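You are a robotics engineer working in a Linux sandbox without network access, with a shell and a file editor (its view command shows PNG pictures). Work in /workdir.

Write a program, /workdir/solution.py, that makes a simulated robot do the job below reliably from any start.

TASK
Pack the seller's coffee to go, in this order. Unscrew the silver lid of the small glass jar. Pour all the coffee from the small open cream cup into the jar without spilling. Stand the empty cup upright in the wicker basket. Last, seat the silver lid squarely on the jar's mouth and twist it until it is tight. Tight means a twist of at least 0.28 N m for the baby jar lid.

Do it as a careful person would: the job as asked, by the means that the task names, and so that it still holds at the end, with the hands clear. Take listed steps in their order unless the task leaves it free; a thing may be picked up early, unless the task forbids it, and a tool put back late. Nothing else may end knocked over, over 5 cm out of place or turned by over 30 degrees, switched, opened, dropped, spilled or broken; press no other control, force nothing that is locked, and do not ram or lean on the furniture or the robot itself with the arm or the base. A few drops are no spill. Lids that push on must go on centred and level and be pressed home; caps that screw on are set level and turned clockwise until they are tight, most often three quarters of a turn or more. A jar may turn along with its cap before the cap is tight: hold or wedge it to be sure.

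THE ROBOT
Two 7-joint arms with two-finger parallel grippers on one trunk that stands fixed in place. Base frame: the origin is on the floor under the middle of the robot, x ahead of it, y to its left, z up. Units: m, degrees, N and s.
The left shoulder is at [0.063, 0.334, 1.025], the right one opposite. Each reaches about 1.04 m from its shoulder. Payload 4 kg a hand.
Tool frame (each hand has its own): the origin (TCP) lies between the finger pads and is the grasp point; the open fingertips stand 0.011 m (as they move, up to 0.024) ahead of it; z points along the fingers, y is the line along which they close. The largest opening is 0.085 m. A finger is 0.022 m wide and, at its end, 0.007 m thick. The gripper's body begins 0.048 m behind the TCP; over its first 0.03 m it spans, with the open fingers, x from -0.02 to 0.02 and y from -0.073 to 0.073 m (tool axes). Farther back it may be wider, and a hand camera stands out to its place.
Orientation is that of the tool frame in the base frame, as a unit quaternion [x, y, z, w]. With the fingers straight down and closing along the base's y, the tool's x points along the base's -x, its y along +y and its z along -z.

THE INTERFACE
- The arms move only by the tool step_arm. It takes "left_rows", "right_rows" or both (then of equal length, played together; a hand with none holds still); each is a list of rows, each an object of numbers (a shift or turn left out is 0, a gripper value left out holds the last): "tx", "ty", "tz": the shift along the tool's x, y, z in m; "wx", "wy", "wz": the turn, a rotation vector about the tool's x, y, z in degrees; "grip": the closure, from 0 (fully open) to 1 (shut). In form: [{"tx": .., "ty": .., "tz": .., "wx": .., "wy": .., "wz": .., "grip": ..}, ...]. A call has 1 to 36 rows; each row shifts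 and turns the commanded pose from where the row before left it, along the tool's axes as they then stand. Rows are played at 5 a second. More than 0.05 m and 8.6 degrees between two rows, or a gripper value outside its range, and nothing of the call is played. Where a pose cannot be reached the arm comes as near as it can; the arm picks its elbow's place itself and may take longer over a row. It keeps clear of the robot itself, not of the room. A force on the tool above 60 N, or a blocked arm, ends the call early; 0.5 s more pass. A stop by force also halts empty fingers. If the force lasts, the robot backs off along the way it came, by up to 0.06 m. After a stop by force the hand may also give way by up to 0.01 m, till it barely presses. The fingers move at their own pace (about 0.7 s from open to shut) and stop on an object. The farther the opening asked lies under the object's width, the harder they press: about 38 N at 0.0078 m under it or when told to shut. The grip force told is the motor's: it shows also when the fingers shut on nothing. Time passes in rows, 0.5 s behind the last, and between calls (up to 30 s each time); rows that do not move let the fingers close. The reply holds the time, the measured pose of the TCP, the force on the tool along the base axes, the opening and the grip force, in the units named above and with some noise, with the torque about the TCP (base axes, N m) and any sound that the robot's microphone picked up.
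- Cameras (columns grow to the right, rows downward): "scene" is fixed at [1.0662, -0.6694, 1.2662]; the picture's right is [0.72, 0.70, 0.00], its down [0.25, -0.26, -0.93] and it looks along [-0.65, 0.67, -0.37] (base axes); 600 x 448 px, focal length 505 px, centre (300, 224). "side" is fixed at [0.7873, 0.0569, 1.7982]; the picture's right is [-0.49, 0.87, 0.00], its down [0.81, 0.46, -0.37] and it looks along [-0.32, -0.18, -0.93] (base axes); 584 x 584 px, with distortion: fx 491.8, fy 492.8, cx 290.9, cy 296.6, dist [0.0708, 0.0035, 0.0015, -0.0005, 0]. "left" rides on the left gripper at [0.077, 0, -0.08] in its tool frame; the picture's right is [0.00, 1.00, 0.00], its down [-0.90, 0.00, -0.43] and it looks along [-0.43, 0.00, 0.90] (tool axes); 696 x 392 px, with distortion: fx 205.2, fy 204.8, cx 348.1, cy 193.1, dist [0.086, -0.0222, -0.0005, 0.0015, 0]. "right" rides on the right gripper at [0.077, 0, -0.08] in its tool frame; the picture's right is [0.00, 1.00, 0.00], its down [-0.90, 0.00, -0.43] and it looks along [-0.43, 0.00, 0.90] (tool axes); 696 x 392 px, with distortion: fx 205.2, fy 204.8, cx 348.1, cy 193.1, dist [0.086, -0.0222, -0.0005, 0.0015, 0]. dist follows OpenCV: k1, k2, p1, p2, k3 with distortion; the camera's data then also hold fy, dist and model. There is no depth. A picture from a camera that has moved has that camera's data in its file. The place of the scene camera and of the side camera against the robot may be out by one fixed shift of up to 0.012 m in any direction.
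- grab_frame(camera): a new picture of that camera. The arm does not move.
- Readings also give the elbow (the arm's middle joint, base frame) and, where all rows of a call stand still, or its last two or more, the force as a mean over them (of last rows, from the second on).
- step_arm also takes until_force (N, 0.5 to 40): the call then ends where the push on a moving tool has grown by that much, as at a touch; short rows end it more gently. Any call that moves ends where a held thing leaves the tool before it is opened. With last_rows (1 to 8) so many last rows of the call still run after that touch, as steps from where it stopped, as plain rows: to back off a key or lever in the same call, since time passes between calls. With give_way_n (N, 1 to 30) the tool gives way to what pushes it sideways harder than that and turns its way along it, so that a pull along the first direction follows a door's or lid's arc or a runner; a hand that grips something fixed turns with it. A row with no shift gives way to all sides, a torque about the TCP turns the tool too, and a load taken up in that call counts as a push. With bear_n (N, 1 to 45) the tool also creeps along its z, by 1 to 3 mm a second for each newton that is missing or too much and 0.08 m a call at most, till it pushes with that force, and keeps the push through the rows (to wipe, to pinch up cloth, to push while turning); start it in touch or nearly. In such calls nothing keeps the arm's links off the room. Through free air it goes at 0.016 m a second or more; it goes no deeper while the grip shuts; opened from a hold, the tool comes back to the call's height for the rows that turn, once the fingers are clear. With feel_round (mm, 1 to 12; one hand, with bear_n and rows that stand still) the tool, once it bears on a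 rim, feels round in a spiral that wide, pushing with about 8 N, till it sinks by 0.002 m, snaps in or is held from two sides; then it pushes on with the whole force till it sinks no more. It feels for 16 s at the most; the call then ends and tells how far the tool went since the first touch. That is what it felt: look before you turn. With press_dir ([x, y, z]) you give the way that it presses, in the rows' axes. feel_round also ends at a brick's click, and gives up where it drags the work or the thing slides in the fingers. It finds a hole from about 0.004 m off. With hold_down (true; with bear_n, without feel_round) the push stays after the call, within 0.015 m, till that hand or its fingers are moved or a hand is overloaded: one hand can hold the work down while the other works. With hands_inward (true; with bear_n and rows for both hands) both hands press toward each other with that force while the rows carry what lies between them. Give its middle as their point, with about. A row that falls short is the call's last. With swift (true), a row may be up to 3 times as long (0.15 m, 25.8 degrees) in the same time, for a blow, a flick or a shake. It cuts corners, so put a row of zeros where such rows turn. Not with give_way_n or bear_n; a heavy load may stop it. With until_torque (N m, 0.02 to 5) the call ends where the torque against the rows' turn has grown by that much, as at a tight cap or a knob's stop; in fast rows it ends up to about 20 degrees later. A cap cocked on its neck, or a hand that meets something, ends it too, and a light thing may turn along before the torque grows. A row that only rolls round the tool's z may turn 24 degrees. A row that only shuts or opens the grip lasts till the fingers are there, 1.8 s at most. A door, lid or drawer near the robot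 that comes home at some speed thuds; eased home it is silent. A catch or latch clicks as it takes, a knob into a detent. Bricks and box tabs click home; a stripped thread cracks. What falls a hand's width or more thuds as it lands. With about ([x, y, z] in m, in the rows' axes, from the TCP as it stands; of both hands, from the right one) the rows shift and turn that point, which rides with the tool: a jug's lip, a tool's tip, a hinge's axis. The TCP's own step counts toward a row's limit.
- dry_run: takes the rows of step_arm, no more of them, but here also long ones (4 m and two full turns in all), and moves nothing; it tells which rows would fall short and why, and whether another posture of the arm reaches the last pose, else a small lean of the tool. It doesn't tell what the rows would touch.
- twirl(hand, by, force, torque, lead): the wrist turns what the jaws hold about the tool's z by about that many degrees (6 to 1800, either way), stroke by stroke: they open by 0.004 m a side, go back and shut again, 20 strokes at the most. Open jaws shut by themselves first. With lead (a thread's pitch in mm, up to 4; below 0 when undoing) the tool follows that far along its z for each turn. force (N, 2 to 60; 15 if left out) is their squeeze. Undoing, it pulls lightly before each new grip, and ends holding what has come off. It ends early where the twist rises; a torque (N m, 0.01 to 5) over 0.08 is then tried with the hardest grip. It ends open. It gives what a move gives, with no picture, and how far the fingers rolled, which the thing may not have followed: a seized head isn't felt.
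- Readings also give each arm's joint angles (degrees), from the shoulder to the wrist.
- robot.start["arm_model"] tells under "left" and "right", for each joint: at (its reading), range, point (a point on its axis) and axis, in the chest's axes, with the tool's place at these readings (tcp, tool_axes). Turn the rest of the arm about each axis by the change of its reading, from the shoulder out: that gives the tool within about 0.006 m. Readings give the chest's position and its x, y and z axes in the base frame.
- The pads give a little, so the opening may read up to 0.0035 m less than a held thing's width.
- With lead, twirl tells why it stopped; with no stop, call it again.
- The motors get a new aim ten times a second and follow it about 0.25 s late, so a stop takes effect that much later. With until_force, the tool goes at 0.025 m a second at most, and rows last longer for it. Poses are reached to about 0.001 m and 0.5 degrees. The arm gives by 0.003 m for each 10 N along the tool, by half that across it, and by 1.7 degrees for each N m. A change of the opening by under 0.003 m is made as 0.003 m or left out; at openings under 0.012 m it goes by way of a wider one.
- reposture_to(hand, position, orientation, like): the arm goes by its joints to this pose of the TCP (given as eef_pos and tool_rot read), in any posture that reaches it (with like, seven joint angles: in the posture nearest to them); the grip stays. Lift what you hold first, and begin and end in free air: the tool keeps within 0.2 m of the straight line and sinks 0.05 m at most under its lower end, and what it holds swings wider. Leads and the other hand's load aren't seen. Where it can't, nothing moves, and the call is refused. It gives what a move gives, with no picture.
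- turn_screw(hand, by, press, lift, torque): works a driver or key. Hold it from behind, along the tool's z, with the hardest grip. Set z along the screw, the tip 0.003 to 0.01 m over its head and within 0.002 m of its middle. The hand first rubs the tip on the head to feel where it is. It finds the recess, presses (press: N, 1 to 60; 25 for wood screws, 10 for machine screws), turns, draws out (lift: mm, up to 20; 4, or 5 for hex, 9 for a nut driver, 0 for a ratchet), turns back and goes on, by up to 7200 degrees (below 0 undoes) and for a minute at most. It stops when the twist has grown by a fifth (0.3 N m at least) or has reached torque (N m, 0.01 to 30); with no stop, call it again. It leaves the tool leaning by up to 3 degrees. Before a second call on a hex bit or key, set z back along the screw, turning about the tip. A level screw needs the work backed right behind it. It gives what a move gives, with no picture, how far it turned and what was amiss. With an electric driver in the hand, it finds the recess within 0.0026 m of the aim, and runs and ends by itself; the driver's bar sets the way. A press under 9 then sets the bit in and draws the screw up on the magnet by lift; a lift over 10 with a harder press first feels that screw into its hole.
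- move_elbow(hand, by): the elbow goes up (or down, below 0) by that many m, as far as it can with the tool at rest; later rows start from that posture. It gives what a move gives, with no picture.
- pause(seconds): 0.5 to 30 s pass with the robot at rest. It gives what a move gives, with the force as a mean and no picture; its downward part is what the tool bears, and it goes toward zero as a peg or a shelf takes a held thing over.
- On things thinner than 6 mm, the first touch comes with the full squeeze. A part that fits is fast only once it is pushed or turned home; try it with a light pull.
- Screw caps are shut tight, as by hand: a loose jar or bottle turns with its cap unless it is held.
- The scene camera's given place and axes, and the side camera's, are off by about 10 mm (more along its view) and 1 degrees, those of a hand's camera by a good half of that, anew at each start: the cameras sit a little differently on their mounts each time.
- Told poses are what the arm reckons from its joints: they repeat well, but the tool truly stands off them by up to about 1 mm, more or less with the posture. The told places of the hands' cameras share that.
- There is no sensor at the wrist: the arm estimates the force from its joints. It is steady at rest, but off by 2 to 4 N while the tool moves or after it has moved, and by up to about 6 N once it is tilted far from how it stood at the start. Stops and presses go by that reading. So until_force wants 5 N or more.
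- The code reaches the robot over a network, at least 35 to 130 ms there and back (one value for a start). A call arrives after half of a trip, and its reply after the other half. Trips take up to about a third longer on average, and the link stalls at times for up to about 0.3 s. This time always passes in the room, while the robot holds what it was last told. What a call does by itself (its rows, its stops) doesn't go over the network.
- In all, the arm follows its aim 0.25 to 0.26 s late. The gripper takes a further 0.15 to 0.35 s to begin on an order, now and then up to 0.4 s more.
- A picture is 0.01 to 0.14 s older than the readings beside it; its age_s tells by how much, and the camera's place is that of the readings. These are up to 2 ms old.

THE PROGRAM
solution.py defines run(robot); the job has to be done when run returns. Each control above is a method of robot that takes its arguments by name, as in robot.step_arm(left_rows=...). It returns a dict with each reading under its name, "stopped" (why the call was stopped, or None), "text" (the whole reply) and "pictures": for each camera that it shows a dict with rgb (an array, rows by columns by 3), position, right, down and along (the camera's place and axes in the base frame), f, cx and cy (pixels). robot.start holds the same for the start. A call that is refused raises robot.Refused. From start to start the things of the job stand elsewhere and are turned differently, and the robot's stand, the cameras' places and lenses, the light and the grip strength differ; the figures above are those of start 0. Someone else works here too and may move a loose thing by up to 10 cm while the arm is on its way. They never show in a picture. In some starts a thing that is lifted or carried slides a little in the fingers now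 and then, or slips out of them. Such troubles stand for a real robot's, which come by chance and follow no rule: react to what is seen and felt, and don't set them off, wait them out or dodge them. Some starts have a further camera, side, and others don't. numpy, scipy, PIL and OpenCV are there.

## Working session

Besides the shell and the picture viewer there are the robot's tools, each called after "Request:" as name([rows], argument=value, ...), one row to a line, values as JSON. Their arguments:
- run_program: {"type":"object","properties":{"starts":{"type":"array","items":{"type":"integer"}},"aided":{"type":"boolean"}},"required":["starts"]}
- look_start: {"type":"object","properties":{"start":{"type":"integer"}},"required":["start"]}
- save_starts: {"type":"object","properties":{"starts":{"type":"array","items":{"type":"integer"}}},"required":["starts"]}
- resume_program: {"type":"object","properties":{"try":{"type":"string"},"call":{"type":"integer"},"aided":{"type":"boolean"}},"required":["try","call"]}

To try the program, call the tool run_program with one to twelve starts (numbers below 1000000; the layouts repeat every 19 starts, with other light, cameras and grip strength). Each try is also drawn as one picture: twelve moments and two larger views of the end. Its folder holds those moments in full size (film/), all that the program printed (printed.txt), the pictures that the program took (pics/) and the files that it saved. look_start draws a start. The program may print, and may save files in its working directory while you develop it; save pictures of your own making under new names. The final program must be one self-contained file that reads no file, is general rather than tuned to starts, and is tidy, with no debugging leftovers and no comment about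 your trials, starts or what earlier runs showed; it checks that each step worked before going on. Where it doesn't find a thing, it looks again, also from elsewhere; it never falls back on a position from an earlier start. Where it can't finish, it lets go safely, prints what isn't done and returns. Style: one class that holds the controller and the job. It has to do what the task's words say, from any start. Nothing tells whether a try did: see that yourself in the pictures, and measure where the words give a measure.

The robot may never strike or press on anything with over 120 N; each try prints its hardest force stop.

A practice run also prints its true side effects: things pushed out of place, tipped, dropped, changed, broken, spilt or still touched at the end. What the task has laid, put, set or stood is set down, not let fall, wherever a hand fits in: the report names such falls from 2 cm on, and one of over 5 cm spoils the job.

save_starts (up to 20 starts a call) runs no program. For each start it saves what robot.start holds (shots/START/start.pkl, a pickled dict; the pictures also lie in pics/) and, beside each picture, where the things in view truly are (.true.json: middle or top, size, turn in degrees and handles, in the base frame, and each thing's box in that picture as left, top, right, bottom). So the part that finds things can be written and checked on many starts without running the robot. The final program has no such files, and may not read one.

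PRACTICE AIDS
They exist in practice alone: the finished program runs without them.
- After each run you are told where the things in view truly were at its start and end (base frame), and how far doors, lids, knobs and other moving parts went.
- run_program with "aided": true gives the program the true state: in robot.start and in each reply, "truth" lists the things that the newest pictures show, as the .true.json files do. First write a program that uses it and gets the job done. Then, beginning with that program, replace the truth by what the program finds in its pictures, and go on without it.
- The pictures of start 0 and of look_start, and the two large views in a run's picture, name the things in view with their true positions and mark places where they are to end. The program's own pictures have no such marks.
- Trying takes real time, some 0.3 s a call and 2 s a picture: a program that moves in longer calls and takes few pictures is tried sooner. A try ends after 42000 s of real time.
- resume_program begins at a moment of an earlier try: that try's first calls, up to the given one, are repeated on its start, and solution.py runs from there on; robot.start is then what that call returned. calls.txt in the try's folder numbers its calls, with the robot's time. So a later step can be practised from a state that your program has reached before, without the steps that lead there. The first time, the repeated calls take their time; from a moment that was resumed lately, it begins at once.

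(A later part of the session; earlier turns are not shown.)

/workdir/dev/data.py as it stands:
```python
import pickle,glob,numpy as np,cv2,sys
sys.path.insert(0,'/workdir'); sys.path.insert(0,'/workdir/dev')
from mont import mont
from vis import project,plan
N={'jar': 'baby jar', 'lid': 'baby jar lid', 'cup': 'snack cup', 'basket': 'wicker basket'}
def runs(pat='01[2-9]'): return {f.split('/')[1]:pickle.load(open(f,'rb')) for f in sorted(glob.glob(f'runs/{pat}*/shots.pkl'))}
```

```bash
cd /workdir; for s in 114 128 132; do echo == $s; grep -nE "lid_lifts|LET GO|RuntimeError|turn " runs/032_start$s/log.txt | cut -c1-300 | head -40; done
```

```text
== 114
113:49 110.9 unscrew>lid_lifts r [0.6298, -0.1497, 0.8877] q [16, 47, -4, 65, 4, 68, 10] F [0.4, -1.5, -0.5] Tz -0.09 0.25 w 0.0577 30.8 
217:158 288.4 shut_jar>tighten>tighten>lid_lifts r [0.6282, -0.1509, 0.8919] q [11, 47, -13, 65, 10, 69, -74] F [0.5, -2.1, -0.4] Tz -0.18 0.32 w 0.0 24.9 stopped in row 7 (right hand): the held thing left the tool; the commanded pose is now the measured one
218:159 291.0 shut_jar>tighten>tighten>lid_lifts r [0.6286, -0.1512, 0.8911] q [11, 47, -13, 66, 10, 68, -74] F [-10.0, -6.7, 23.8] Tz -0.11 0.32 w 0.0 20.7 
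221:LET GO 161 Traceback (most recent call last):
229:    r = super().tighten(azimuth); s.log('turn', r, show=True); return r
237:    raise RuntimeError(f'the {hand} hand fell short of its goal')
238:RuntimeError: the right hand fell short of its goal
269:190 345.2 shut_jar>unscrew>lid_lifts r [0.6281, -0.1498, 0.8806] q [10, 48, -16, 66, 13, 68, -76] F [0.8, -1.4, -1.1] Tz -0.06 0.31 w 0.0577 30.5 stopped in row 8 (right hand): the force on the tool changed by as much as was asked; the commanded pose now lies on the row's line, as far along as t
270:191 346.4 shut_jar>unscrew>lid_lifts r [0.6281, -0.1489, 0.8775] q [10, 48, -16, 66, 13, 67, -76] F [1.0, -3.1, 3.1] Tz 0.05 0.4 w 0.0577 30.6 
272:193 351.9 shut_jar>unscrew>lid_lifts r [0.6288, -0.1506, 0.8855] q [2, 51, -34, 65, 28, 72, -5] F [1.1, -4.1, 0.5] Tz -0.14 0.17 w 0.0577 31.1 
274:LET GO 195 Traceback (most recent call last):
288:    raise RuntimeError(f'the {hand} hand fell short of its goal')
289:RuntimeError: the right hand fell short of its goal
323:227 408.6 shut_jar>unscrew>lid_lifts r [0.6079, -0.1903, 0.8802] q [7, 44, -13, 74, 9, 63, -71] F [-2.0, 0.6, -3.5] Tz -0.13 0.18 w 0.0571 30.3 stops so far: 2 / stopped in row 7 (right hand): the force on the tool changed by as much as was asked; the commanded pose now lies on the row's line, a
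324:228 409.9 shut_jar>unscrew>lid_lifts r [0.6074, -0.1895, 0.8773] q [8, 44, -12, 74, 10, 63, -71] F [-1.3, -1.3, 4.4] Tz 0.03 0.37 w 0.0571 30.8 stops so far: 2
326:230 415.5 shut_jar>unscrew>lid_lifts r [0.6069, -0.1929, 0.8844] q [-2, 47, -32, 74, 25, 66, -2] F [1.9, -4.2, -0.5] Tz -0.23 0.17 w 0.0571 30.3 stops so far: 2
387:294 511.8 shut_jar>tighten>tighten>lid_lifts r [0.6098, -0.1919, 0.8795] q [3, 45, -21, 74, 16, 64, -75] F [-0.2, 0.1, -1.6] Tz -0.16 0.32 w 0.0577 30.6 stops so far: 2 / stopped in row 7 (right hand): the force on the tool changed by as much as was asked; the commanded pose now lies on the row'
388:295 512.9 shut_jar>tighten>tighten>lid_lifts r [0.6096, -0.191, 0.8765] q [3, 45, -21, 74, 16, 63, -75] F [0.3, -1.2, 4.9] Tz 0.03 0.44 w 0.0577 30.9 stops so far: 2
424:turn 276
== 128
111:47 109.6 unscrew>lid_lifts r [0.6321, -0.101, 0.8875] q [21, 49, -2, 60, 2, 71, 7] F [0.8, 0.4, 3.4] Tz -0.12 0.01 w 0.0581 37.8 
211:152 276.6 shut_jar>tighten>tighten>lid_lifts r [0.6286, -0.1034, 0.8808] q [34, 51, 29, 62, -23, 72, -58] F [-1.3, -1.8, 3.2] Tz -0.07 0.24 w 0.0572 37.1 stopped in row 8 (right hand): the force on the tool changed by as much as was asked; the commanded pose now lies on the row's line, as far al
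212:153 278.0 shut_jar>tighten>tighten>lid_lifts r [0.6286, -0.1013, 0.8771] q [34, 51, 28, 62, -23, 72, -58] F [-0.5, -3.1, 7.2] Tz -0.14 0.33 w 0.0572 37.3 
249:turn 280
254:LET GO 192 Traceback (most recent call last):
271:    raise RuntimeError(f'the {name} is not where it was')
272:RuntimeError: the jar is not where it was
301:219 379.3 shut_jar>unscrew>lid_lifts r [0.6257, -0.1052, 0.8802] q [34, 50, 27, 63, -21, 71, -59] F [0.0, -1.2, 1.2] Tz -0.1 0.0 w 0.0581 37.6 stopped in row 8 (right hand): the force on the tool changed by as much as was asked; the commanded pose now lies on the row's line, as far along as the 
302:220 380.4 shut_jar>unscrew>lid_lifts r [0.6257, -0.1047, 0.8771] q [34, 50, 26, 63, -21, 71, -59] F [1.0, -1.7, 7.4] Tz 0.03 0.04 w 0.0581 37.4 
304:222 386.0 shut_jar>unscrew>lid_lifts r [0.6259, -0.1048, 0.8836] q [25, 48, 7, 62, -5, 69, 11] F [3.6, -0.4, 1.4] Tz -0.05 0.04 w 0.0581 38.1 
306:LET GO 224 Traceback (most recent call last):
320:    raise RuntimeError(f'the {hand} hand fell short of its goal')
321:RuntimeError: the right hand fell short of its goal
355:256 442.5 shut_jar>unscrew>lid_lifts r [0.5915, -0.1285, 0.8813] q [36, 45, 29, 75, -22, 66, -56] F [0.3, 0.0, 1.0] Tz -0.19 0.22 w 0.0572 37.0 stops so far: 2 / stopped in row 8 (right hand): the force on the tool changed by as much as was asked; the commanded pose now lies on the row's line, a
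356:257 443.8 shut_jar>unscrew>lid_lifts r [0.5921, -0.1276, 0.8787] q [36, 45, 29, 74, -22, 66, -56] F [-1.1, -2.6, 8.3] Tz 0.05 0.42 w 0.0572 37.3 stops so far: 2
358:259 449.3 shut_jar>unscrew>lid_lifts r [0.5914, -0.1286, 0.8851] q [25, 43, 7, 74, -6, 64, 13] F [4.0, -3.9, 1.9] Tz -0.17 0.1 w 0.0572 38.1 stops so far: 2
360:LET GO 261 Traceback (most recent call last):
374:    raise RuntimeError(f'the {hand} hand fell short of its goal')
375:RuntimeError: the right hand fell short of its goal
409:293 505.3 shut_jar>unscrew>lid_lifts r [0.5603, -0.1534, 0.8795] q [36, 41, 28, 83, -21, 62, -53] F [-0.3, 0.7, 2.9] Tz -0.09 0.11 w 0.0581 37.5 stops so far: 4 / stopped in row 7 (right hand): the force on the tool changed by as much as was asked; the commanded pose now lies on the row's line, 
410:294 506.4 shut_jar>unscrew>lid_lifts r [0.5598, -0.1532, 0.8767] q [36, 41, 28, 84, -21, 61, -53] F [-0.4, -1.3, 9.7] Tz 0.09 0.3 w 0.0581 37.9 stops so far: 4
412:296 511.9 shut_jar>unscrew>lid_lifts r [0.56, -0.1535, 0.8837] q [24, 38, 7, 83, -4, 59, 14] F [2.6, -2.5, 1.4] Tz -0.1 0.23 w 0.0581 37.5 stops so far: 4
414:LET GO 298 Traceback (most recent call last):
428:    raise RuntimeError(f'the {hand} hand fell short of its goal')
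429:RuntimeError: the right hand fell short of its goal
454:LET GO 320 Traceback (most recent call last):
462:    raise RuntimeError(f'the {name} is nowhere to be seen')
463:RuntimeError: the jar is nowhere to be seen
== 132
111:47 110.5 unscrew>lid_lifts r [0.6792, -0.0558, 0.8871] q [24, 61, -2, 36, 2, 84, 6] F [0.4, 0.1, -1.2] Tz 0.07 0.2 w 0.0575 42.9 
211:152 290.4 shut_jar>tighten>tighten>lid_lifts r [0.677, -0.0602, 0.8798] q [35, 62, 39, 41, -34, 85, -60] F [-1.0, 1.5, -1.5] Tz 0.01 0.23 w 0.0573 43.6 stopped in row 8 (right hand): the force on the tool changed by as much as was asked; the commanded pose now lies on the row's line, as far alon
212:153 291.8 shut_jar>tighten>tighten>lid_lifts r [0.6774, -0.0592, 0.8775] q [35, 62, 38, 41, -34, 85, -60] F [-2.1, -0.5, 5.2] Tz -0.04 0.38 w 0.0573 43.1 
248:turn 276
253:LET GO 191 Traceback (most recent call last):
270:    raise RuntimeError(f'the {name} is not where it was')
271:RuntimeError: the jar is not where it was
300:218 395.0 shut_jar>unscrew>lid_lifts r [0.6778, -0.0662, 0.8767] q [33, 61, 34, 42, -30, 83, -62] F [-1.1, -2.0, -3.5] Tz 0.0 0.21 w 0.058 43.7 stopped in row 7 (right hand): the force on the tool changed by as much as was asked; the commanded pose now lies on the row's line, as far along as the
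301:219 396.0 shut_jar>unscrew>lid_lifts r [0.6776, -0.0649, 0.8756] q [33, 61, 34, 42, -30, 83, -62] F [-2.2, -2.7, -0.4] Tz 0.05 0.21 w 0.058 43.8 
303:221 401.7 shut_jar>unscrew>lid_lifts r [0.6783, -0.0661, 0.8841] q [29, 60, 19, 40, -16, 82, 13] F [1.5, -2.8, -2.8] Tz -0.1 0.08 w 0.058 43.6 
305:LET GO 223 Traceback (most recent call last):
319:    raise RuntimeError(f'the {hand} hand fell short of its goal')
320:RuntimeError: the right hand fell short of its goal
354:255 460.7 shut_jar>unscrew>lid_lifts r [0.6529, -0.1061, 0.879] q [36, 55, 38, 56, -31, 77, -54] F [-1.2, 1.6, -1.5] Tz -0.12 0.22 w 0.058 43.7 stops so far: 2 / stopped in row 8 (right hand): the force on the tool changed by as much as was asked; the commanded pose now lies on the row's line, a
355:256 462.0 shut_jar>unscrew>lid_lifts r [0.6522, -0.1061, 0.8773] q [36, 55, 38, 56, -31, 77, -54] F [0.6, 0.3, 3.2] Tz -0.03 0.13 w 0.058 43.3 stops so far: 2
357:258 467.6 shut_jar>unscrew>lid_lifts r [0.6527, -0.1071, 0.8839] q [29, 53, 21, 55, -17, 75, 19] F [2.3, -1.0, -2.5] Tz -0.05 0.16 w 0.058 43.4 stops so far: 2
359:LET GO 260 Traceback (most recent call last):
373:    raise RuntimeError(f'the {hand} hand fell short of its goal')
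374:RuntimeError: the right hand fell short of its goal
408:292 524.8 shut_jar>unscrew>lid_lifts r [0.6353, -0.1503, 0.8795] q [35, 51, 40, 66, -31, 73, -48] F [-0.8, 1.7, -2.3] Tz 0.02 0.11 w 0.058 44.2 stops so far: 4 / stopped in row 8 (right hand): the force on the tool changed by as much as was asked; the commanded pose now lies on the row's line, a
409:293 526.0 shut_jar>unscrew>lid_lifts r [0.6352, -0.1497, 0.8769] q [35, 52, 39, 66, -31, 73, -48] F [-0.3, -1.9, 3.2] Tz -0.05 0.28 w 0.058 43.6 stops so far: 4
411:295 531.7 shut_jar>unscrew>lid_lifts r [0.6359, -0.1513, 0.8842] q [27, 48, 21, 65, -17, 70, 23] F [0.8, -3.2, 0.3] Tz -0.11 -0.02 w 0.058 43.5 stops so far: 4
413:LET GO 297 Traceback (most recent call last):
427:    raise RuntimeError(f'the {hand} hand fell short of its goal')
428:RuntimeError: the right hand fell short of its goal
462:329 593.3 shut_jar>unscrew>lid_lifts r [0.5898, -0.1717, 0.8796] q [42, 48, 48, 79, -36, 69, -40] F [-0.1, -0.5, -0.9] Tz -0.08 0.18 w 0.0573 43.6 stops so far: 6 / stopped in row 8 (right hand): the force on the tool changed by as much as was asked; the commanded pose now lies on the row's line
463:330 594.5 shut_jar>unscrew>lid_lifts r [0.5905, -0.1712, 0.8774] q [42, 48, 48, 79, -36, 69, -40] F [-1.7, -0.8, 4.7] Tz -0.06 0.09 w 0.0573 43.7 stops so far: 6
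465:332 600.4 shut_jar>unscrew>lid_lifts r [0.5903, -0.1724, 0.8847] q [32, 43, 29, 78, -21, 64, 30] F [2.1, -2.4, -1.4] Tz -0.19 0.24 w 0.0573 43.3 stops so far: 6
467:LET GO 334 Traceback (most recent call last):
481:    raise RuntimeError(f'the {hand} hand fell short of its goal')
482:RuntimeError: the right hand fell short of its goal
```

```bash
cd /workdir; for s in 124 125 126 127 129 130 131 133 134; do echo == $s; grep -E "tighten>lid_lifts|^turn " runs/032_start$s/log.txt | cut -c1-300 | head -4; done; cat dev/lg.sh; cat dev/chk.py
```

```text
== 124
154 290.3 shut_jar>tighten>tighten>lid_lifts r [0.68, -0.1029, 0.877] q [23, 57, 8, 45, -7, 78, -67] F [-1.7, -1.3, -2.4] Tz 0.06 -0.68 w 0.0573 43.9 stopped in row 5 (right hand): the force on the tool changed by as much as was asked; the commanded pose now lies on the row's line, as far along as t
155 291.3 shut_jar>tighten>tighten>lid_lifts r [0.6794, -0.1029, 0.8752] q [23, 57, 8, 46, -7, 78, -67] F [-0.8, -1.7, 1.2] Tz -0.1 -0.48 w 0.0573 43.6 
turn 276
== 125
152 290.6 shut_jar>tighten>tighten>lid_lifts r [0.6299, -0.15, 0.8781] q [20, 47, 6, 66, -4, 67, -64] F [-1.4, -0.1, -3.4] Tz 0.04 -0.29 w 0.0578 35.7 stopped in row 6 (right hand): the force on the tool changed by as much as was asked; the commanded pose now lies on the row's line, as far along as 
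153 291.8 shut_jar>tighten>tighten>lid_lifts r [0.6296, -0.1499, 0.876] q [20, 47, 6, 66, -4, 66, -64] F [-1.0, -0.7, 1.8] Tz 0.09 -0.19 w 0.0578 35.7 
turn 272
== 126
155 304.3 shut_jar>tighten>tighten>lid_lifts r [0.6302, -0.153, 0.8778] q [34, 50, 35, 67, -28, 71, -50] F [1.3, -2.7, -2.5] Tz -0.06 0.07 w 0.0576 34.6 stopped in row 7 (right hand): the force on the tool changed by as much as was asked; the commanded pose now lies on the row's line, as far along a
156 305.4 shut_jar>tighten>tighten>lid_lifts r [0.6307, -0.1518, 0.8746] q [34, 50, 35, 67, -28, 71, -50] F [0.9, -3.6, 0.5] Tz 0.04 0.13 w 0.0576 34.3 
turn 276
== 127
154 294.9 shut_jar>tighten>tighten>lid_lifts r [0.6301, -0.0524, 0.8775] q [34, 53, 20, 55, -16, 74, -67] F [0.6, -2.7, -2.5] Tz -0.12 -0.14 w 0.0577 37.5 stopped in row 6 (right hand): the force on the tool changed by as much as was asked; the commanded pose now lies on the row's line, as far along
155 295.9 shut_jar>tighten>tighten>lid_lifts r [0.6299, -0.0518, 0.8753] q [34, 53, 20, 56, -16, 74, -67] F [-0.4, -2.0, 1.2] Tz -0.18 -0.05 w 0.0577 37.4 
turn 276
== 129
170 307.2 shut_jar>tighten>tighten>lid_lifts r [0.6289, -0.0171, 0.8775] q [32, 55, 9, 50, -8, 76, -75] F [-1.3, 0.5, -1.3] Tz -0.18 -0.25 w 0.0578 34.5 stopped in row 7 (right hand): the force on the tool changed by as much as was asked; the commanded pose now lies on the row's line, as far along a
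171 308.2 shut_jar>tighten>tighten>lid_lifts r [0.6283, -0.0169, 0.8761] q [32, 55, 9, 50, -8, 76, -75] F [-0.6, -0.5, 2.3] Tz -0.11 -0.06 w 0.0578 34.1 
turn 272
== 130
154 297.8 shut_jar>tighten>tighten>lid_lifts r [0.6318, -0.1499, 0.8777] q [32, 50, 32, 66, -24, 70, -52] F [-0.7, -3.6, -0.8] Tz 0.05 -0.21 w 0.0573 37.4 stopped in row 7 (right hand): the force on the tool changed by as much as was asked; the commanded pose now lies on the row's line, as far along
155 298.8 shut_jar>tighten>tighten>lid_lifts r [0.6322, -0.1494, 0.8755] q [32, 50, 31, 66, -25, 70, -52] F [-2.1, -2.4, 1.3] Tz 0.05 -0.01 w 0.0573 37.2 
turn 276
== 131
155 291.2 shut_jar>tighten>tighten>lid_lifts r [0.6298, -0.1568, 0.8799] q [20, 47, 6, 67, -5, 67, -64] F [-1.4, 1.0, -1.1] Tz 0.2 -0.56 w 0.0573 35.0 stopped in row 8 (right hand): the force on the tool changed by as much as was asked; the commanded pose now lies on the row's line, as far along as 
156 292.4 shut_jar>tighten>tighten>lid_lifts r [0.6301, -0.156, 0.8771] q [20, 47, 6, 67, -5, 67, -64] F [-3.2, -0.1, 5.5] Tz 0.13 -0.52 w 0.0573 34.7 
turn 276
== 133
156 302.1 shut_jar>tighten>tighten>lid_lifts r [0.6291, -0.1518, 0.8786] q [23, 47, 12, 67, -9, 67, -61] F [-1.9, 1.0, -2.4] Tz -0.22 0.55 w 0.0571 34.4 stopped in row 6 (right hand): the force on the tool changed by as much as was asked; the commanded pose now lies on the row's line, as far along a
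157 303.3 shut_jar>tighten>tighten>lid_lifts r [0.6292, -0.1515, 0.8764] q [23, 47, 12, 67, -9, 67, -61] F [-0.4, -0.3, 3.1] Tz -0.15 0.46 w 0.0571 34.0 
turn 276
== 134
152 292.5 shut_jar>tighten>tighten>lid_lifts r [0.6304, -0.1004, 0.8785] q [13, 51, -20, 60, 17, 71, -82] F [0.2, -0.9, -3.1] Tz -0.11 -0.31 w 0.0571 37.3 stopped in row 7 (right hand): the force on the tool changed by as much as was asked; the commanded pose now lies on the row's line, as far along
153 293.7 shut_jar>tighten>tighten>lid_lifts r [0.63, -0.0992, 0.8756] q [13, 52, -20, 60, 17, 71, -82] F [0.2, -2.1, 2.2] Tz 0.0 -0.23 w 0.0571 37.5 
turn 280
#!/bin/bash
# usage: lg.sh run from to  -> log lines between call numbers
awk -v a=$2 -v b=$3 '/^[0-9]+ /{n=$1} n>=a && n<=b' runs/$1/log.txt | grep -v 'File "\|^    [a-z~^]\|^     *[~^]\|Traceback\|^$' | grep -v "TRUE" | sed 's/stopped in row/STOP/; s/(right hand): the force on the tool changed by as much as was asked.*//; s/ Tz [-0-9.]* [-0-9.]*//' | cut -c1-${4:-170}
from data import *
import main, re
class Rb: start={}
ims=[]
for k,sh in runs(sys.argv[1]).items():
    L=[l for l in open(f'runs/{k}/log.txt') if 'tighten' in l and re.match(r'\d',l)]
    tw=[];rest=0
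    for l in L:
        r,lf=map(float,re.search(r'Tz (\S+) (\S+)',l).groups())
        if 'shut_on' in l: rest=lf
        if 'regrip' not in l: tw.append((r,lf-rest))
    tw=np.array(tw); print(k,'free R %.2f L %.2f'%tuple(tw[3:-8].mean(0)),' '.join('%.2f/%.2f'%(a,-b) for a,b in tw[-6:]))
    s=[s for s in sh if s['tag'].startswith('shut_jar>find') and s['open']][1]
    a=main.CoffeePacker(Rb); P=a.prepare(s['pic']); c=a.pixels(P,a.point(s['places']['jar'],.02)).astype(int)
    im=cv2.resize(np.ascontiguousarray(P['rgb'][c[1]-65:c[1]+65,c[0]-65:c[0]+65]),None,fx=2.3,fy=2.3,interpolation=cv2.INTER_CUBIC)
    ims.append(cv2.putText(im,k.split('start')[1],(5,18),0,.6,(255,255,0),1))
while len(ims)%5: ims.append(ims[0]*0)
cv2.imwrite('/tmp/a.png',np.vstack([np.hstack(ims[i:i+5]) for i in range(0,len(ims),5)])[...,::-1])
```

```bash
cd /workdir; echo 114; bash dev/lg.sh 032_start114 128 163 190; echo 128; bash dev/lg.sh 032_start128 186 226 190
```

```text
114
129 247.6 shut_jar>take r [0.5885, -0.3103, 0.8858] q [-11, 40, -23, 82, 17, 61, -33] F [0.9, -0.3, 1.3] w 0.0763 0.0 
     see 130 #42 lid 0.015 span 0 0.98 [0.5894, -0.3113, 0.0] 0.0s
131 249.4 shut_jar>take r [0.5891, -0.3115, 0.8557] q [-11, 43, -22, 84, 18, 57, -33] F [-1.4, -1.3, -0.1] w 0.0763 0.2 
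     see 132 #43 lid 0.015 span 0 0.97 [0.5893, -0.3112, 0.0] 0.0s
133 251.5 shut_jar>take r [0.5898, -0.3114, 0.8226] q [-10, 45, -21, 86, 18, 52, -33] F [-2.1, -1.2, 0.2] w 0.0763 0.1 
134 253.3 shut_jar>take>shut_on r [0.5898, -0.3113, 0.8225] q [-10, 45, -21, 86, 18, 52, -33] F [-2.2, -1.2, 0.3] w 0.0577 30.9 
136 257.4 shut_jar>take>glide r [0.59, -0.3113, 0.9067] q [-12, 39, -23, 80, 16, 64, -32] F [0.8, -0.9, -2.3] w 0.0577 30.7 
   in hand lid 137 [ 0.3 -0.   0.3] tilt 2.1
138 260.9 shut_jar>seat_lid>glide r [0.6274, -0.1503, 0.9059] q [1, 49, -34, 66, 26, 71, -3] F [-0.7, -0.8, 0.0] w 0.0577 30.6 
   in hand lid 139 [-0.1 -0.  -0.1] tilt 1.1
140 262.2 shut_jar>seat_lid>glide r [0.6294, -0.1503, 0.8947] q [2, 50, -33, 65, 26, 71, -4] F [-1.1, -0.1, -0.2] w 0.0577 29.9 
   in hand lid 141 [ 0.1 -0.   0.1] tilt 1.1
142 263.6 shut_jar>seat_lid>glide r [0.6288, -0.1505, 0.8885] q [2, 50, -33, 66, 26, 70, -4] F [0.3, -0.4, 0.0] w 0.0577 30.7 
143 267.8 shut_jar>seat_lid r [0.6289, -0.1504, 0.8761] q [2, 51, -33, 67, 26, 68, -4] F [0.4, -1.2, -0.7] w 0.0577 30.3 STOP 18 
   in hand lid 144 [-0.1 -0.  -0.1] tilt 2.0
145 269.1 shut_jar>tighten>tighten>regrip_lid>open r [0.6289, -0.1504, 0.876] q [2, 51, -33, 67, 26, 68, -4] F [0.3, -1.1, -0.8] w 0.0719 0.0 
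146 269.9 shut_jar>tighten>tighten>regrip_lid r [0.6291, -0.1505, 0.8739] q [3, 52, -32, 66, 26, 70, -4] F [-1.0, -0.9, -0.5] w 0.0725 0.0 
147 271.6 shut_jar>tighten>tighten>regrip_lid>shut_on r [0.6291, -0.1503, 0.8741] q [3, 52, -32, 66, 26, 70, -4] F [-1.0, -0.9, -0.4] w 0.0571 30.4 
148 273.0 shut_jar>tighten>tighten r [0.6291, -0.1503, 0.8741] q [3, 51, -30, 66, 25, 69, -11] F [0.6, -1.5, -0.2] w 0.0571 30.6 
149 274.4 shut_jar>tighten>tighten r [0.629, -0.1503, 0.874] q [4, 51, -28, 66, 23, 69, -18] F [-0.5, -0.9, 1.0] w 0.0571 30.5 
150 275.8 shut_jar>tighten>tighten r [0.6291, -0.1503, 0.8739] q [5, 50, -26, 66, 21, 68, -25] F [-0.1, -1.1, -0.7] w 0.0571 30.5 
151 277.9 shut_jar>tighten>tighten r [0.6291, -0.1502, 0.874] q [6, 50, -24, 66, 20, 68, -32] F [1.1, -0.2, 0.0] w 0.0571 30.9 
152 279.2 shut_jar>tighten>tighten r [0.629, -0.1504, 0.8741] q [7, 49, -22, 66, 18, 68, -38] F [-1.1, -1.0, -1.9] w 0.0571 30.4 
153 280.6 shut_jar>tighten>tighten r [0.629, -0.1503, 0.8741] q [8, 49, -20, 66, 16, 67, -46] F [-0.4, -1.2, -0.3] w 0.0571 29.9 
154 282.0 shut_jar>tighten>tighten r [0.6291, -0.1503, 0.8744] q [9, 49, -18, 66, 14, 67, -53] F [0.2, 0.4, -1.9] w 0.0571 30.4 
155 283.3 shut_jar>tighten>tighten r [0.6285, -0.1505, 0.8742] q [10, 48, -16, 67, 13, 66, -59] F [-0.3, -1.7, -0.4] w 0.0571 30.5 
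156 284.7 shut_jar>tighten>tighten r [0.6289, -0.1503, 0.8745] q [10, 48, -16, 66, 12, 66, -67] F [1.4, -0.5, -1.6] w 0.0571 30.3 
157 286.1 shut_jar>tighten>tighten r [0.6292, -0.1501, 0.8739] q [11, 48, -13, 66, 11, 66, -74] F [-0.2, -1.1, -2.4] w 0.0571 30.6 
158 288.4 shut_jar>tighten>tighten>lid_lifts r [0.6282, -0.1509, 0.8919] q [11, 47, -13, 65, 10, 69, -74] F [0.5, -2.1, -0.4] w 0.0 24.9 STOP 7 (right hand): the held thing left the tool; th
159 291.0 shut_jar>tighten>tighten>lid_lifts r [0.6286, -0.1512, 0.8911] q [11, 47, -13, 66, 10, 68, -74] F [-10.0, -6.7, 23.8] w 0.0 20.7 
160 293.4 shut_jar>tighten>tighten>regrip_lid>open r [0.6285, -0.151, 0.892] q [11, 47, -13, 66, 10, 68, -74] F [0.0, -1.8, -0.1] w 0.0716 0.1 
161 296.2 shut_jar>tighten>tighten>regrip_lid r [0.6327, -0.1485, 0.8589] q [3, 53, -32, 66, 26, 68, -4] F [4.4, 0.7, 4.5] w 0.0719 1.3 
RuntimeError: the right hand fell short of its goal
162 297.8 let_go>let_go>open r [0.6325, -0.1487, 0.8587] q [3, 53, -32, 66, 26, 68, -4] F [1.3, -3.9, 0.5] w 0.0853 0.1 
163 299.9 let_go>let_go>rise r [0.6298, -0.1489, 0.9445] q [4, 48, -32, 58, 24, 80, -1] F [-1.3, -0.3, -0.2] w 0.0853 0.1 
128
186 327.4 shut_jar>tighten>tighten r [0.6272, -0.1026, 0.8729] q [29, 50, 16, 63, -12, 69, -11] F [2.1, -3.7, 6.4] w 0.0576 37.0 
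187 328.7 shut_jar>tighten>tighten r [0.6272, -0.1027, 0.873] q [29, 50, 16, 63, -13, 69, -15] F [0.8, -2.5, 5.8] w 0.0576 37.2 
188 330.0 shut_jar>tighten>tighten r [0.6275, -0.103, 0.873] q [30, 50, 17, 63, -14, 69, -18] F [0.3, -4.9, 5.4] w 0.0572 37.4 
189 331.4 shut_jar>tighten>tighten r [0.6273, -0.1029, 0.8727] q [30, 50, 18, 63, -14, 69, -21] F [1.3, -4.1, 6.5] w 0.0572 35.9 
turn 280
190 332.5 shut_jar>open r [0.6273, -0.1021, 0.872] q [30, 50, 18, 63, -15, 69, -23] F [1.1, 0.2, 5.1] w 0.0719 0.0 
191 333.9 shut_jar>rise r [0.6272, -0.1026, 0.9505] q [30, 46, 19, 56, -14, 80, -24] F [0.6, -0.1, 1.8] w 0.0715 0.0 
     see 192 #48 lid 0.065 span 0 0.52 [0.6275, -0.103, 0.0] 0.0s
     see 192 #48 lid 0.065 span 0.13 0.52 [0.6275, -0.103, 0.0] 0.1s
RuntimeError: the jar is not where it was
193 335.1 let_go>let_go>open r [0.6262, -0.1023, 0.9507] q [30, 46, 19, 56, -14, 80, -24] F [0.6, -0.4, 2.3] w 0.0851 0.1 
194 335.9 let_go>let_go>open r [0.6262, -0.1023, 0.9506] q [30, 46, 19, 56, -14, 80, -24] F [0.6, -0.4, 2.4] w 0.0851 0.1 
195 337.0 let_go>let_go>release_jar>open l [0.6261, -0.1013, 0.8324] q [57, 60, 5, 100, -51, -54, 13] F [-0.9, -0.4, -1.7] w 0.0847 0.1 
196 339.8 let_go>let_go>release_jar l [0.4905, -0.0776, 0.9701] q [69, 37, 2, 118, -69, -57, 24] F [-2.5, -0.6, -0.2] w 0.0847 0.0 
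197 346.7 let_go>let_go>release_jar>park_left>travel l [0.36, 0.5802, 1.1501] q [-46, -6, 3, 98, -13, 66, 32] F [0.6, 1.6, -1.9] w 0.0847 0.1 
198 349.2 look_round>travel r [0.597, -0.1147, 0.9631] q [30, 25, 11, 97, -10, 33, 9] F [-1.4, -0.4, 1.1] w 0.0851 0.0 
     see 199 #49 lid 0.065 span 0.13 1.00 [0.6263, -0.1032, 0.0] 0.0s
     see 199 #49 neck 0.0482 span 0.13 0.46 [0.6261, -0.1043, 0.0] 0.1s
     see 200 #50 lid 0.065 span 0.13 1.00 [0.6263, -0.1033, 0.0] 0.0s
201 352.2 look_round>find>travel r [0.5855, 0.1549, 0.9654] q [45, 42, 6, 65, -6, 48, 4] F [0.8, -0.4, 0.4] w 0.0851 0.0 
     see 202 #51 cup 0.059 span 0.13 1.00 [0.6107, 0.1802, 132.5023] 0.6s
203 354.7 look_round>find>travel r [0.5745, 0.1492, 1.0747] q [46, 37, 7, 54, -6, 63, 4] F [0.4, -1.1, 1.1] w 0.0851 0.1 
     see 204 #52 basket 0.082 span 0.13 0.89 [0.6006, 0.1717, 90.1453] 0.1s
205 357.1 shut_jar>unscrew>hold_jar>travel r [0.6269, -0.1036, 0.9505] q [29, 46, 18, 56, -13, 80, -24] F [-0.1, 0.9, 3.6] w 0.0851 0.0 
     see 206 #53 lid 0.065 span 0 0.92 [0.6266, -0.1039, 0.0] 0.0s
207 364.1 shut_jar>unscrew>hold_jar>travel l [0.4885, -0.0796, 0.9698] q [68, 37, 0, 118, -69, -59, 25] F [-1.8, -0.1, -2.1] w 0.0847 0.1 
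208 364.9 shut_jar>unscrew>hold_jar>open l [0.4887, -0.0796, 0.9697] q [68, 37, 0, 118, -69, -59, 25] F [-1.7, -0.2, -2.1] w 0.0847 0.1 
     see 209 #54 lid 0.065 span 0 0.90 [0.6263, -0.1034, 0.0] 0.0s
210 366.9 shut_jar>unscrew>hold_jar l [0.5539, -0.0906, 0.8518] q [62, 56, 2, 110, -56, -60, 11] F [-2.1, 0.2, -0.6] w 0.0847 0.1 
     see 211 #55 lid 0.065 span 0 0.93 [0.6261, -0.1033, 0.0] 0.0s
212 370.5 shut_jar>unscrew>hold_jar l [0.6242, -0.1027, 0.8259] q [57, 61, 4, 100, -52, -54, 14] F [-2.2, 1.3, -1.7] w 0.0847 0.0 
     see 213 #56 lid 0.065 span 0 0.98 [0.6258, -0.1033, 0.0] 0.0s
214 372.4 shut_jar>unscrew>hold_jar>shut_on l [0.6239, -0.1026, 0.8263] q [57, 61, 4, 100, -52, -54, 13] F [-2.0, 0.3, -1.6] w 0.0649 37.5 
     see 215 #57 lid 0.065 span 0 0.82 [0.6256, -0.1043, 0.0] 0.0s
216 373.7 shut_jar>unscrew>regrip_lid>open r [0.6267, -0.1031, 0.9499] q [29, 46, 18, 56, -13, 80, -24] F [0.5, -0.6, 3.3] w 0.0724 0.0 
217 375.4 shut_jar>unscrew>regrip_lid r [0.625, -0.1049, 0.8733] q [34, 50, 27, 64, -21, 71, -59] F [-0.6, -0.4, 4.0] w 0.0724 0.1 
218 377.2 shut_jar>unscrew>regrip_lid>shut_on r [0.6253, -0.1048, 0.8744] q [34, 50, 27, 64, -21, 71, -59] F [-0.8, -0.4, 5.2] w 0.0581 37.8 
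219 379.3 shut_jar>unscrew>lid_lifts r [0.6257, -0.1052, 0.8802] q [34, 50, 27, 63, -21, 71, -59] F [0.0, -1.2, 1.2] w 0.0581 37.6 STOP 8 
220 380.4 shut_jar>unscrew>lid_lifts r [0.6257, -0.1047, 0.8771] q [34, 50, 26, 63, -21, 71, -59] F [1.0, -1.7, 7.4] w 0.0581 37.4 
221 383.9 shut_jar>unscrew r [0.6264, -0.1048, 0.8778] q [25, 49, 7, 63, -5, 68, 12] F [-0.4, -0.7, 13.2] w 0.0581 37.4 
222 386.0 shut_jar>unscrew>lid_lifts r [0.6259, -0.1048, 0.8836] q [25, 48, 7, 62, -5, 69, 11] F [3.6, -0.4, 1.4] w 0.0581 38.1 
224 389.5 shut_jar>unscrew>glide r [0.624, -0.1083, 0.8996] q [28, 48, 16, 60, -12, 74, -24] F [8.0, -4.1, -18.4] w 0.0581 37.2 
RuntimeError: the right hand fell short of its goal
225 391.1 let_go>let_go>rise r [0.6185, -0.1101, 0.8998] q [27, 51, 15, 55, -12, 81, -25] F [1.8, -1.1, 1.4] w 0.0581 37.3 stops so far: 1 / STOP 3 (right hand): the arm was blocked; the com
   in hand lid 226 [-0.7 -0.  -0.6] tilt 18.0
```

```bash
cd /workdir; bash dev/lg.sh 032_start126 60 112 200 | grep -v "  see"; python3 - <<'E'
import sys; sys.path.insert(0,'dev')
E
cd /workdir; PYTHONPATH=dev python3 dev/chk.py '032_start*'; cat runs/032_start126/printed.txt | tail; ls runs/032_start126 runs/032_start126/film
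```

```text
60 132.4 unscrew>release_jar l [0.4927, -0.126, 0.9691] q [71, 40, 2, 110, -74, -57, 31] F [0.2, -0.2, -2.4] w 0.0851 0.0 
61 139.4 unscrew>release_jar>park_left>travel l [0.3594, 0.5804, 1.1504] q [-43, -6, 6, 98, -12, 66, 32] F [0.8, -0.3, -2.1] w 0.0851 0.2 
62 140.7 unscrew>find>travel r [0.6166, -0.4826, 0.9645] q [-12, 24, 5, 97, -5, 33, 5] F [2.5, 0.2, 0.0] w 0.0728 0.1 
64 145.4 pour>take>travel r [0.6168, -0.3727, 0.9502] q [-14, 22, 0, 112, -58, 22, 81] F [2.9, 0.8, -1.0] w 0.0728 0.1 
65 146.6 pour>take>open r [0.6168, -0.3727, 0.9502] q [-14, 22, 0, 112, -58, 22, 81] F [2.9, 0.8, -0.9] w 0.0816 0.1 
67 149.6 pour>take r [0.6177, -0.3718, 0.8936] q [-25, 30, -14, 115, -79, 12, 106] F [2.7, 0.2, -0.6] w 0.0816 0.2 
69 151.0 pour>take r [0.6176, -0.3722, 0.8737] q [-28, 33, -18, 116, -94, 8, 123] F [2.8, 0.2, -0.5] w 0.0816 0.0 
71 153.5 pour>take r [0.6181, -0.3715, 0.8287] q [-18, 38, -5, 118, -120, 18, 148] F [2.6, 1.1, -0.9] w 0.0816 0.1 
72 155.4 pour>take>shut_on r [0.6184, -0.3721, 0.8294] q [-18, 38, -5, 118, -120, 18, 147] F [3.0, 0.0, -0.6] w 0.0621 34.4 
74 158.7 pour>take>glide r [0.6182, -0.3724, 0.914] q [-21, 27, -8, 114, -70, 15, 95] F [3.6, 0.0, -1.3] w 0.0621 34.5 
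   in hand cup 75 [0.  0.  0.1] tilt 0.7
76 163.3 pour>bring_cup_to_jar>glide r [0.5169, -0.1991, 0.921] q [-20, 21, -28, 128, -88, 11, 119] F [2.1, 0.1, -1.6] w 0.0621 34.7 
77 163.3 pour>bring_cup_to_jar>in_reach r [0.5169, -0.1991, 0.921] q [-20, 21, -28, 128, -88, 11, 119] F [2.1, 0.1, -1.6] w 0.0621 34.7 every row is in reach
79 165.2 pour>bring_cup_to_jar>glide r [0.548, -0.1727, 0.9134] q [-15, 25, -28, 123, -88, 7, 116] F [2.9, -0.1, -2.2] w 0.0621 34.5 
   in hand cup 81 [0.2 0.  0.2] tilt 1.7
82 167.5 pour>glide r [0.5893, -0.1433, 0.9042] q [-10, 31, -27, 116, -95, 4, 122] F [4.1, -1.0, -1.4] w 0.0621 34.4 
83 175.3 pour r [0.6374, -0.1389, 0.9227] q [-23, 59, -32, 126, -144, 65, 64] F [4.9, 0.4, -0.7] w 0.0621 33.7 
84 178.4 pour r [0.6373, -0.1386, 0.9224] q [-23, 59, -32, 126, -144, 65, 64] F [4.9, 0.4, -0.7] w 0.0621 33.6 
85 185.3 pour r [0.5872, -0.1427, 0.9035] q [-18, 34, -40, 116, -93, -2, 123] F [2.2, 0.9, 0.1] w 0.0621 34.0 
86 188.1 pour>glide r [0.5097, -0.2055, 0.9229] q [-42, 28, -56, 129, -78, -1, 113] F [3.0, 1.3, -1.5] w 0.0621 33.5 
   in hand cup 87 [0.3 0.  0.3] tilt 0.9
89 189.5 stow_cup>find>travel>rise r [0.5098, -0.2046, 0.9507] q [-29, 17, -36, 127, -66, 14, 97] F [1.8, 0.1, 0.2] w 0.0621 34.1 
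90 192.8 stow_cup>find>travel>glide r [0.4518, 0.0092, 1.0039] q [50, 10, 11, 118, -15, 12, 16] F [1.9, 0.3, -0.6] w 0.0621 34.1 
92 196.2 stow_cup>glide r [0.6178, 0.145, 0.9649] q [61, 41, 28, 79, -14, 26, -8] F [1.4, 0.3, -1.9] w 0.0621 34.1 
   in hand cup 93 [-0.  0. -0.] tilt 0.9
94 198.0 stow_cup>glide r [0.6189, 0.1455, 0.9364] q [60, 43, 26, 80, -15, 23, -8] F [2.9, 0.3, -0.5] w 0.0621 33.7 
95 202.0 stow_cup>put r [0.6191, 0.1458, 0.8553] q [58, 50, 23, 84, -16, 12, -8] F [2.6, 0.1, -1.1] w 0.0621 33.9 
96 205.3 stow_cup>put r [0.6192, 0.1461, 0.8364] q [58, 51, 22, 85, -16, 10, -8] F [2.3, 0.8, -0.1] w 0.0621 33.9 STOP 14 
97 206.5 stow_cup>put>open r [0.6193, 0.146, 0.8364] q [57, 51, 21, 85, -16, 10, -8] F [2.6, 0.5, -1.3] w 0.0776 0.0 
98 208.2 stow_cup>put r [0.6185, 0.146, 0.8867] q [58, 47, 24, 83, -15, 16, -8] F [3.2, -0.2, -1.2] w 0.0776 0.1 
99 209.3 stow_cup>put>rise r [0.6178, 0.1466, 0.9497] q [60, 42, 26, 80, -13, 24, -9] F [3.3, 1.6, -0.4] w 0.0776 0.0 
100 211.5 stow_cup>find>travel r [0.5747, 0.1134, 1.0745] q [49, 34, 17, 61, -12, 61, 7] F [2.1, 0.6, -0.9] w 0.0776 0.0 
102 212.8 stow_cup>find>travel r [0.5928, 0.1233, 0.9659] q [48, 40, 16, 70, -15, 46, 11] F [1.7, 1.2, -0.5] w 0.0776 0.5 
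104 218.0 shut_jar>find>travel r [0.6133, -0.4817, 0.9624] q [6, 26, 30, 98, -25, 36, 22] F [3.2, 0.6, -0.5] w 0.0776 0.0 
106 221.2 shut_jar>find>travel r [0.5961, -0.1637, 0.9655] q [33, 23, 22, 100, -19, 34, 17] F [2.2, 0.1, -0.2] w 0.0776 0.1 
109 223.3 shut_jar>hold_jar>travel r [0.6301, -0.152, 0.9498] q [30, 45, 30, 60, -21, 80, -15] F [1.6, 0.5, 0.1] w 0.0776 0.0 
111 230.3 shut_jar>hold_jar>travel l [0.492, -0.1273, 0.9703] q [70, 40, -1, 109, -74, -58, 32] F [0.1, 0.8, -0.4] w 0.0851 0.0 
112 231.1 shut_jar>hold_jar>open l [0.4921, -0.1272, 0.9702] q [70, 40, -1, 109, -74, -58, 32] F [0.1, 0.7, -0.4] w 0.0851 0.1 
77 pour>bring_cup_to_jar>in_reach every row is in reach
139 shut_jar>seat_lid the right tool went since the first touch: [0.0, -0.0004, -0.0002]
turn 276
The coffee is packed.
t=377 200 l1/2 l0/3 c0/1 c0/2 c0/1 c0/1 l1/3 l0/2 l0/2 l0/6 l0/5
runs/032_start126:
calls.txt
film
film.png
log.txt
pics
printed.txt
shots.pkl
solution.py

runs/032_start126/film:
00_0s.png
01_21s.png
02_56s.png
03_75s.png
04_98s.png
05_118s.png
06_150s.png
07_178s.png
08_221s.png
09_260s.png
10_332s.png
11_377s.pngTraceback (most recent call last):
  File "/workdir/dev/chk.py", line 1, in <module>
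    from data import *
  File "/workdir/dev/data.py", line 1, in <module>
    import pickle,glob,numpy as np,cv2,sys
ModuleNotFoundError: No module named 'cv2'
```

```bash
cd /workdir; echo $PYTHONPATH; python3 dev/chk.py '032_start*'
```

```text
032_start114 free R -0.05 L -0.06 0.00/0.14 0.27/0.30 0.45/0.45 0.66/0.54 0.41/0.53 1.11/1.22
032_start124 free R 0.07 L -0.12 0.28/0.20 0.31/0.27 0.42/0.58 0.71/0.63 0.60/0.64 1.27/1.39
032_start125 free R 0.08 L 0.04 0.21/0.20 0.36/0.32 0.37/0.52 0.50/0.56 0.62/0.58 0.66/0.45
032_start126 free R 0.08 L 0.01 0.35/0.32 0.39/0.34 0.51/0.42 0.51/0.43 0.85/0.50 1.07/0.72
032_start127 free R -0.05 L -0.07 0.09/0.08 0.26/0.22 0.36/0.48 0.38/0.63 0.39/0.57 1.02/1.19
032_start128 free R -0.02 L -0.04 0.26/0.23 0.40/0.36 0.46/0.57 0.39/0.52 0.80/0.92 0.84/0.89
032_start129 free R -0.03 L 0.00 0.08/0.05 0.07/0.36 0.20/0.33 0.48/0.60 0.42/0.76 0.55/0.80
032_start130 free R 0.05 L -0.01 0.03/0.10 0.23/0.15 0.46/0.48 0.49/0.55 0.57/0.57 0.89/0.99
032_start131 free R 0.01 L -0.04 0.18/0.25 0.26/0.35 0.38/0.58 0.45/0.66 0.53/0.71 0.95/0.98
032_start132 free R 0.01 L -0.02 0.18/0.06 0.24/0.20 0.38/0.48 0.40/0.48 0.57/0.43 1.13/1.21
032_start133 free R -0.17 L -0.08 -0.02/0.23 0.06/0.39 0.22/0.44 0.40/0.39 0.42/0.59 0.89/1.08
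032_start134 free R 0.05 L -0.11 0.39/0.28 0.50/0.52 0.40/0.40 0.49/0.38 0.95/0.73 1.20/0.84
```

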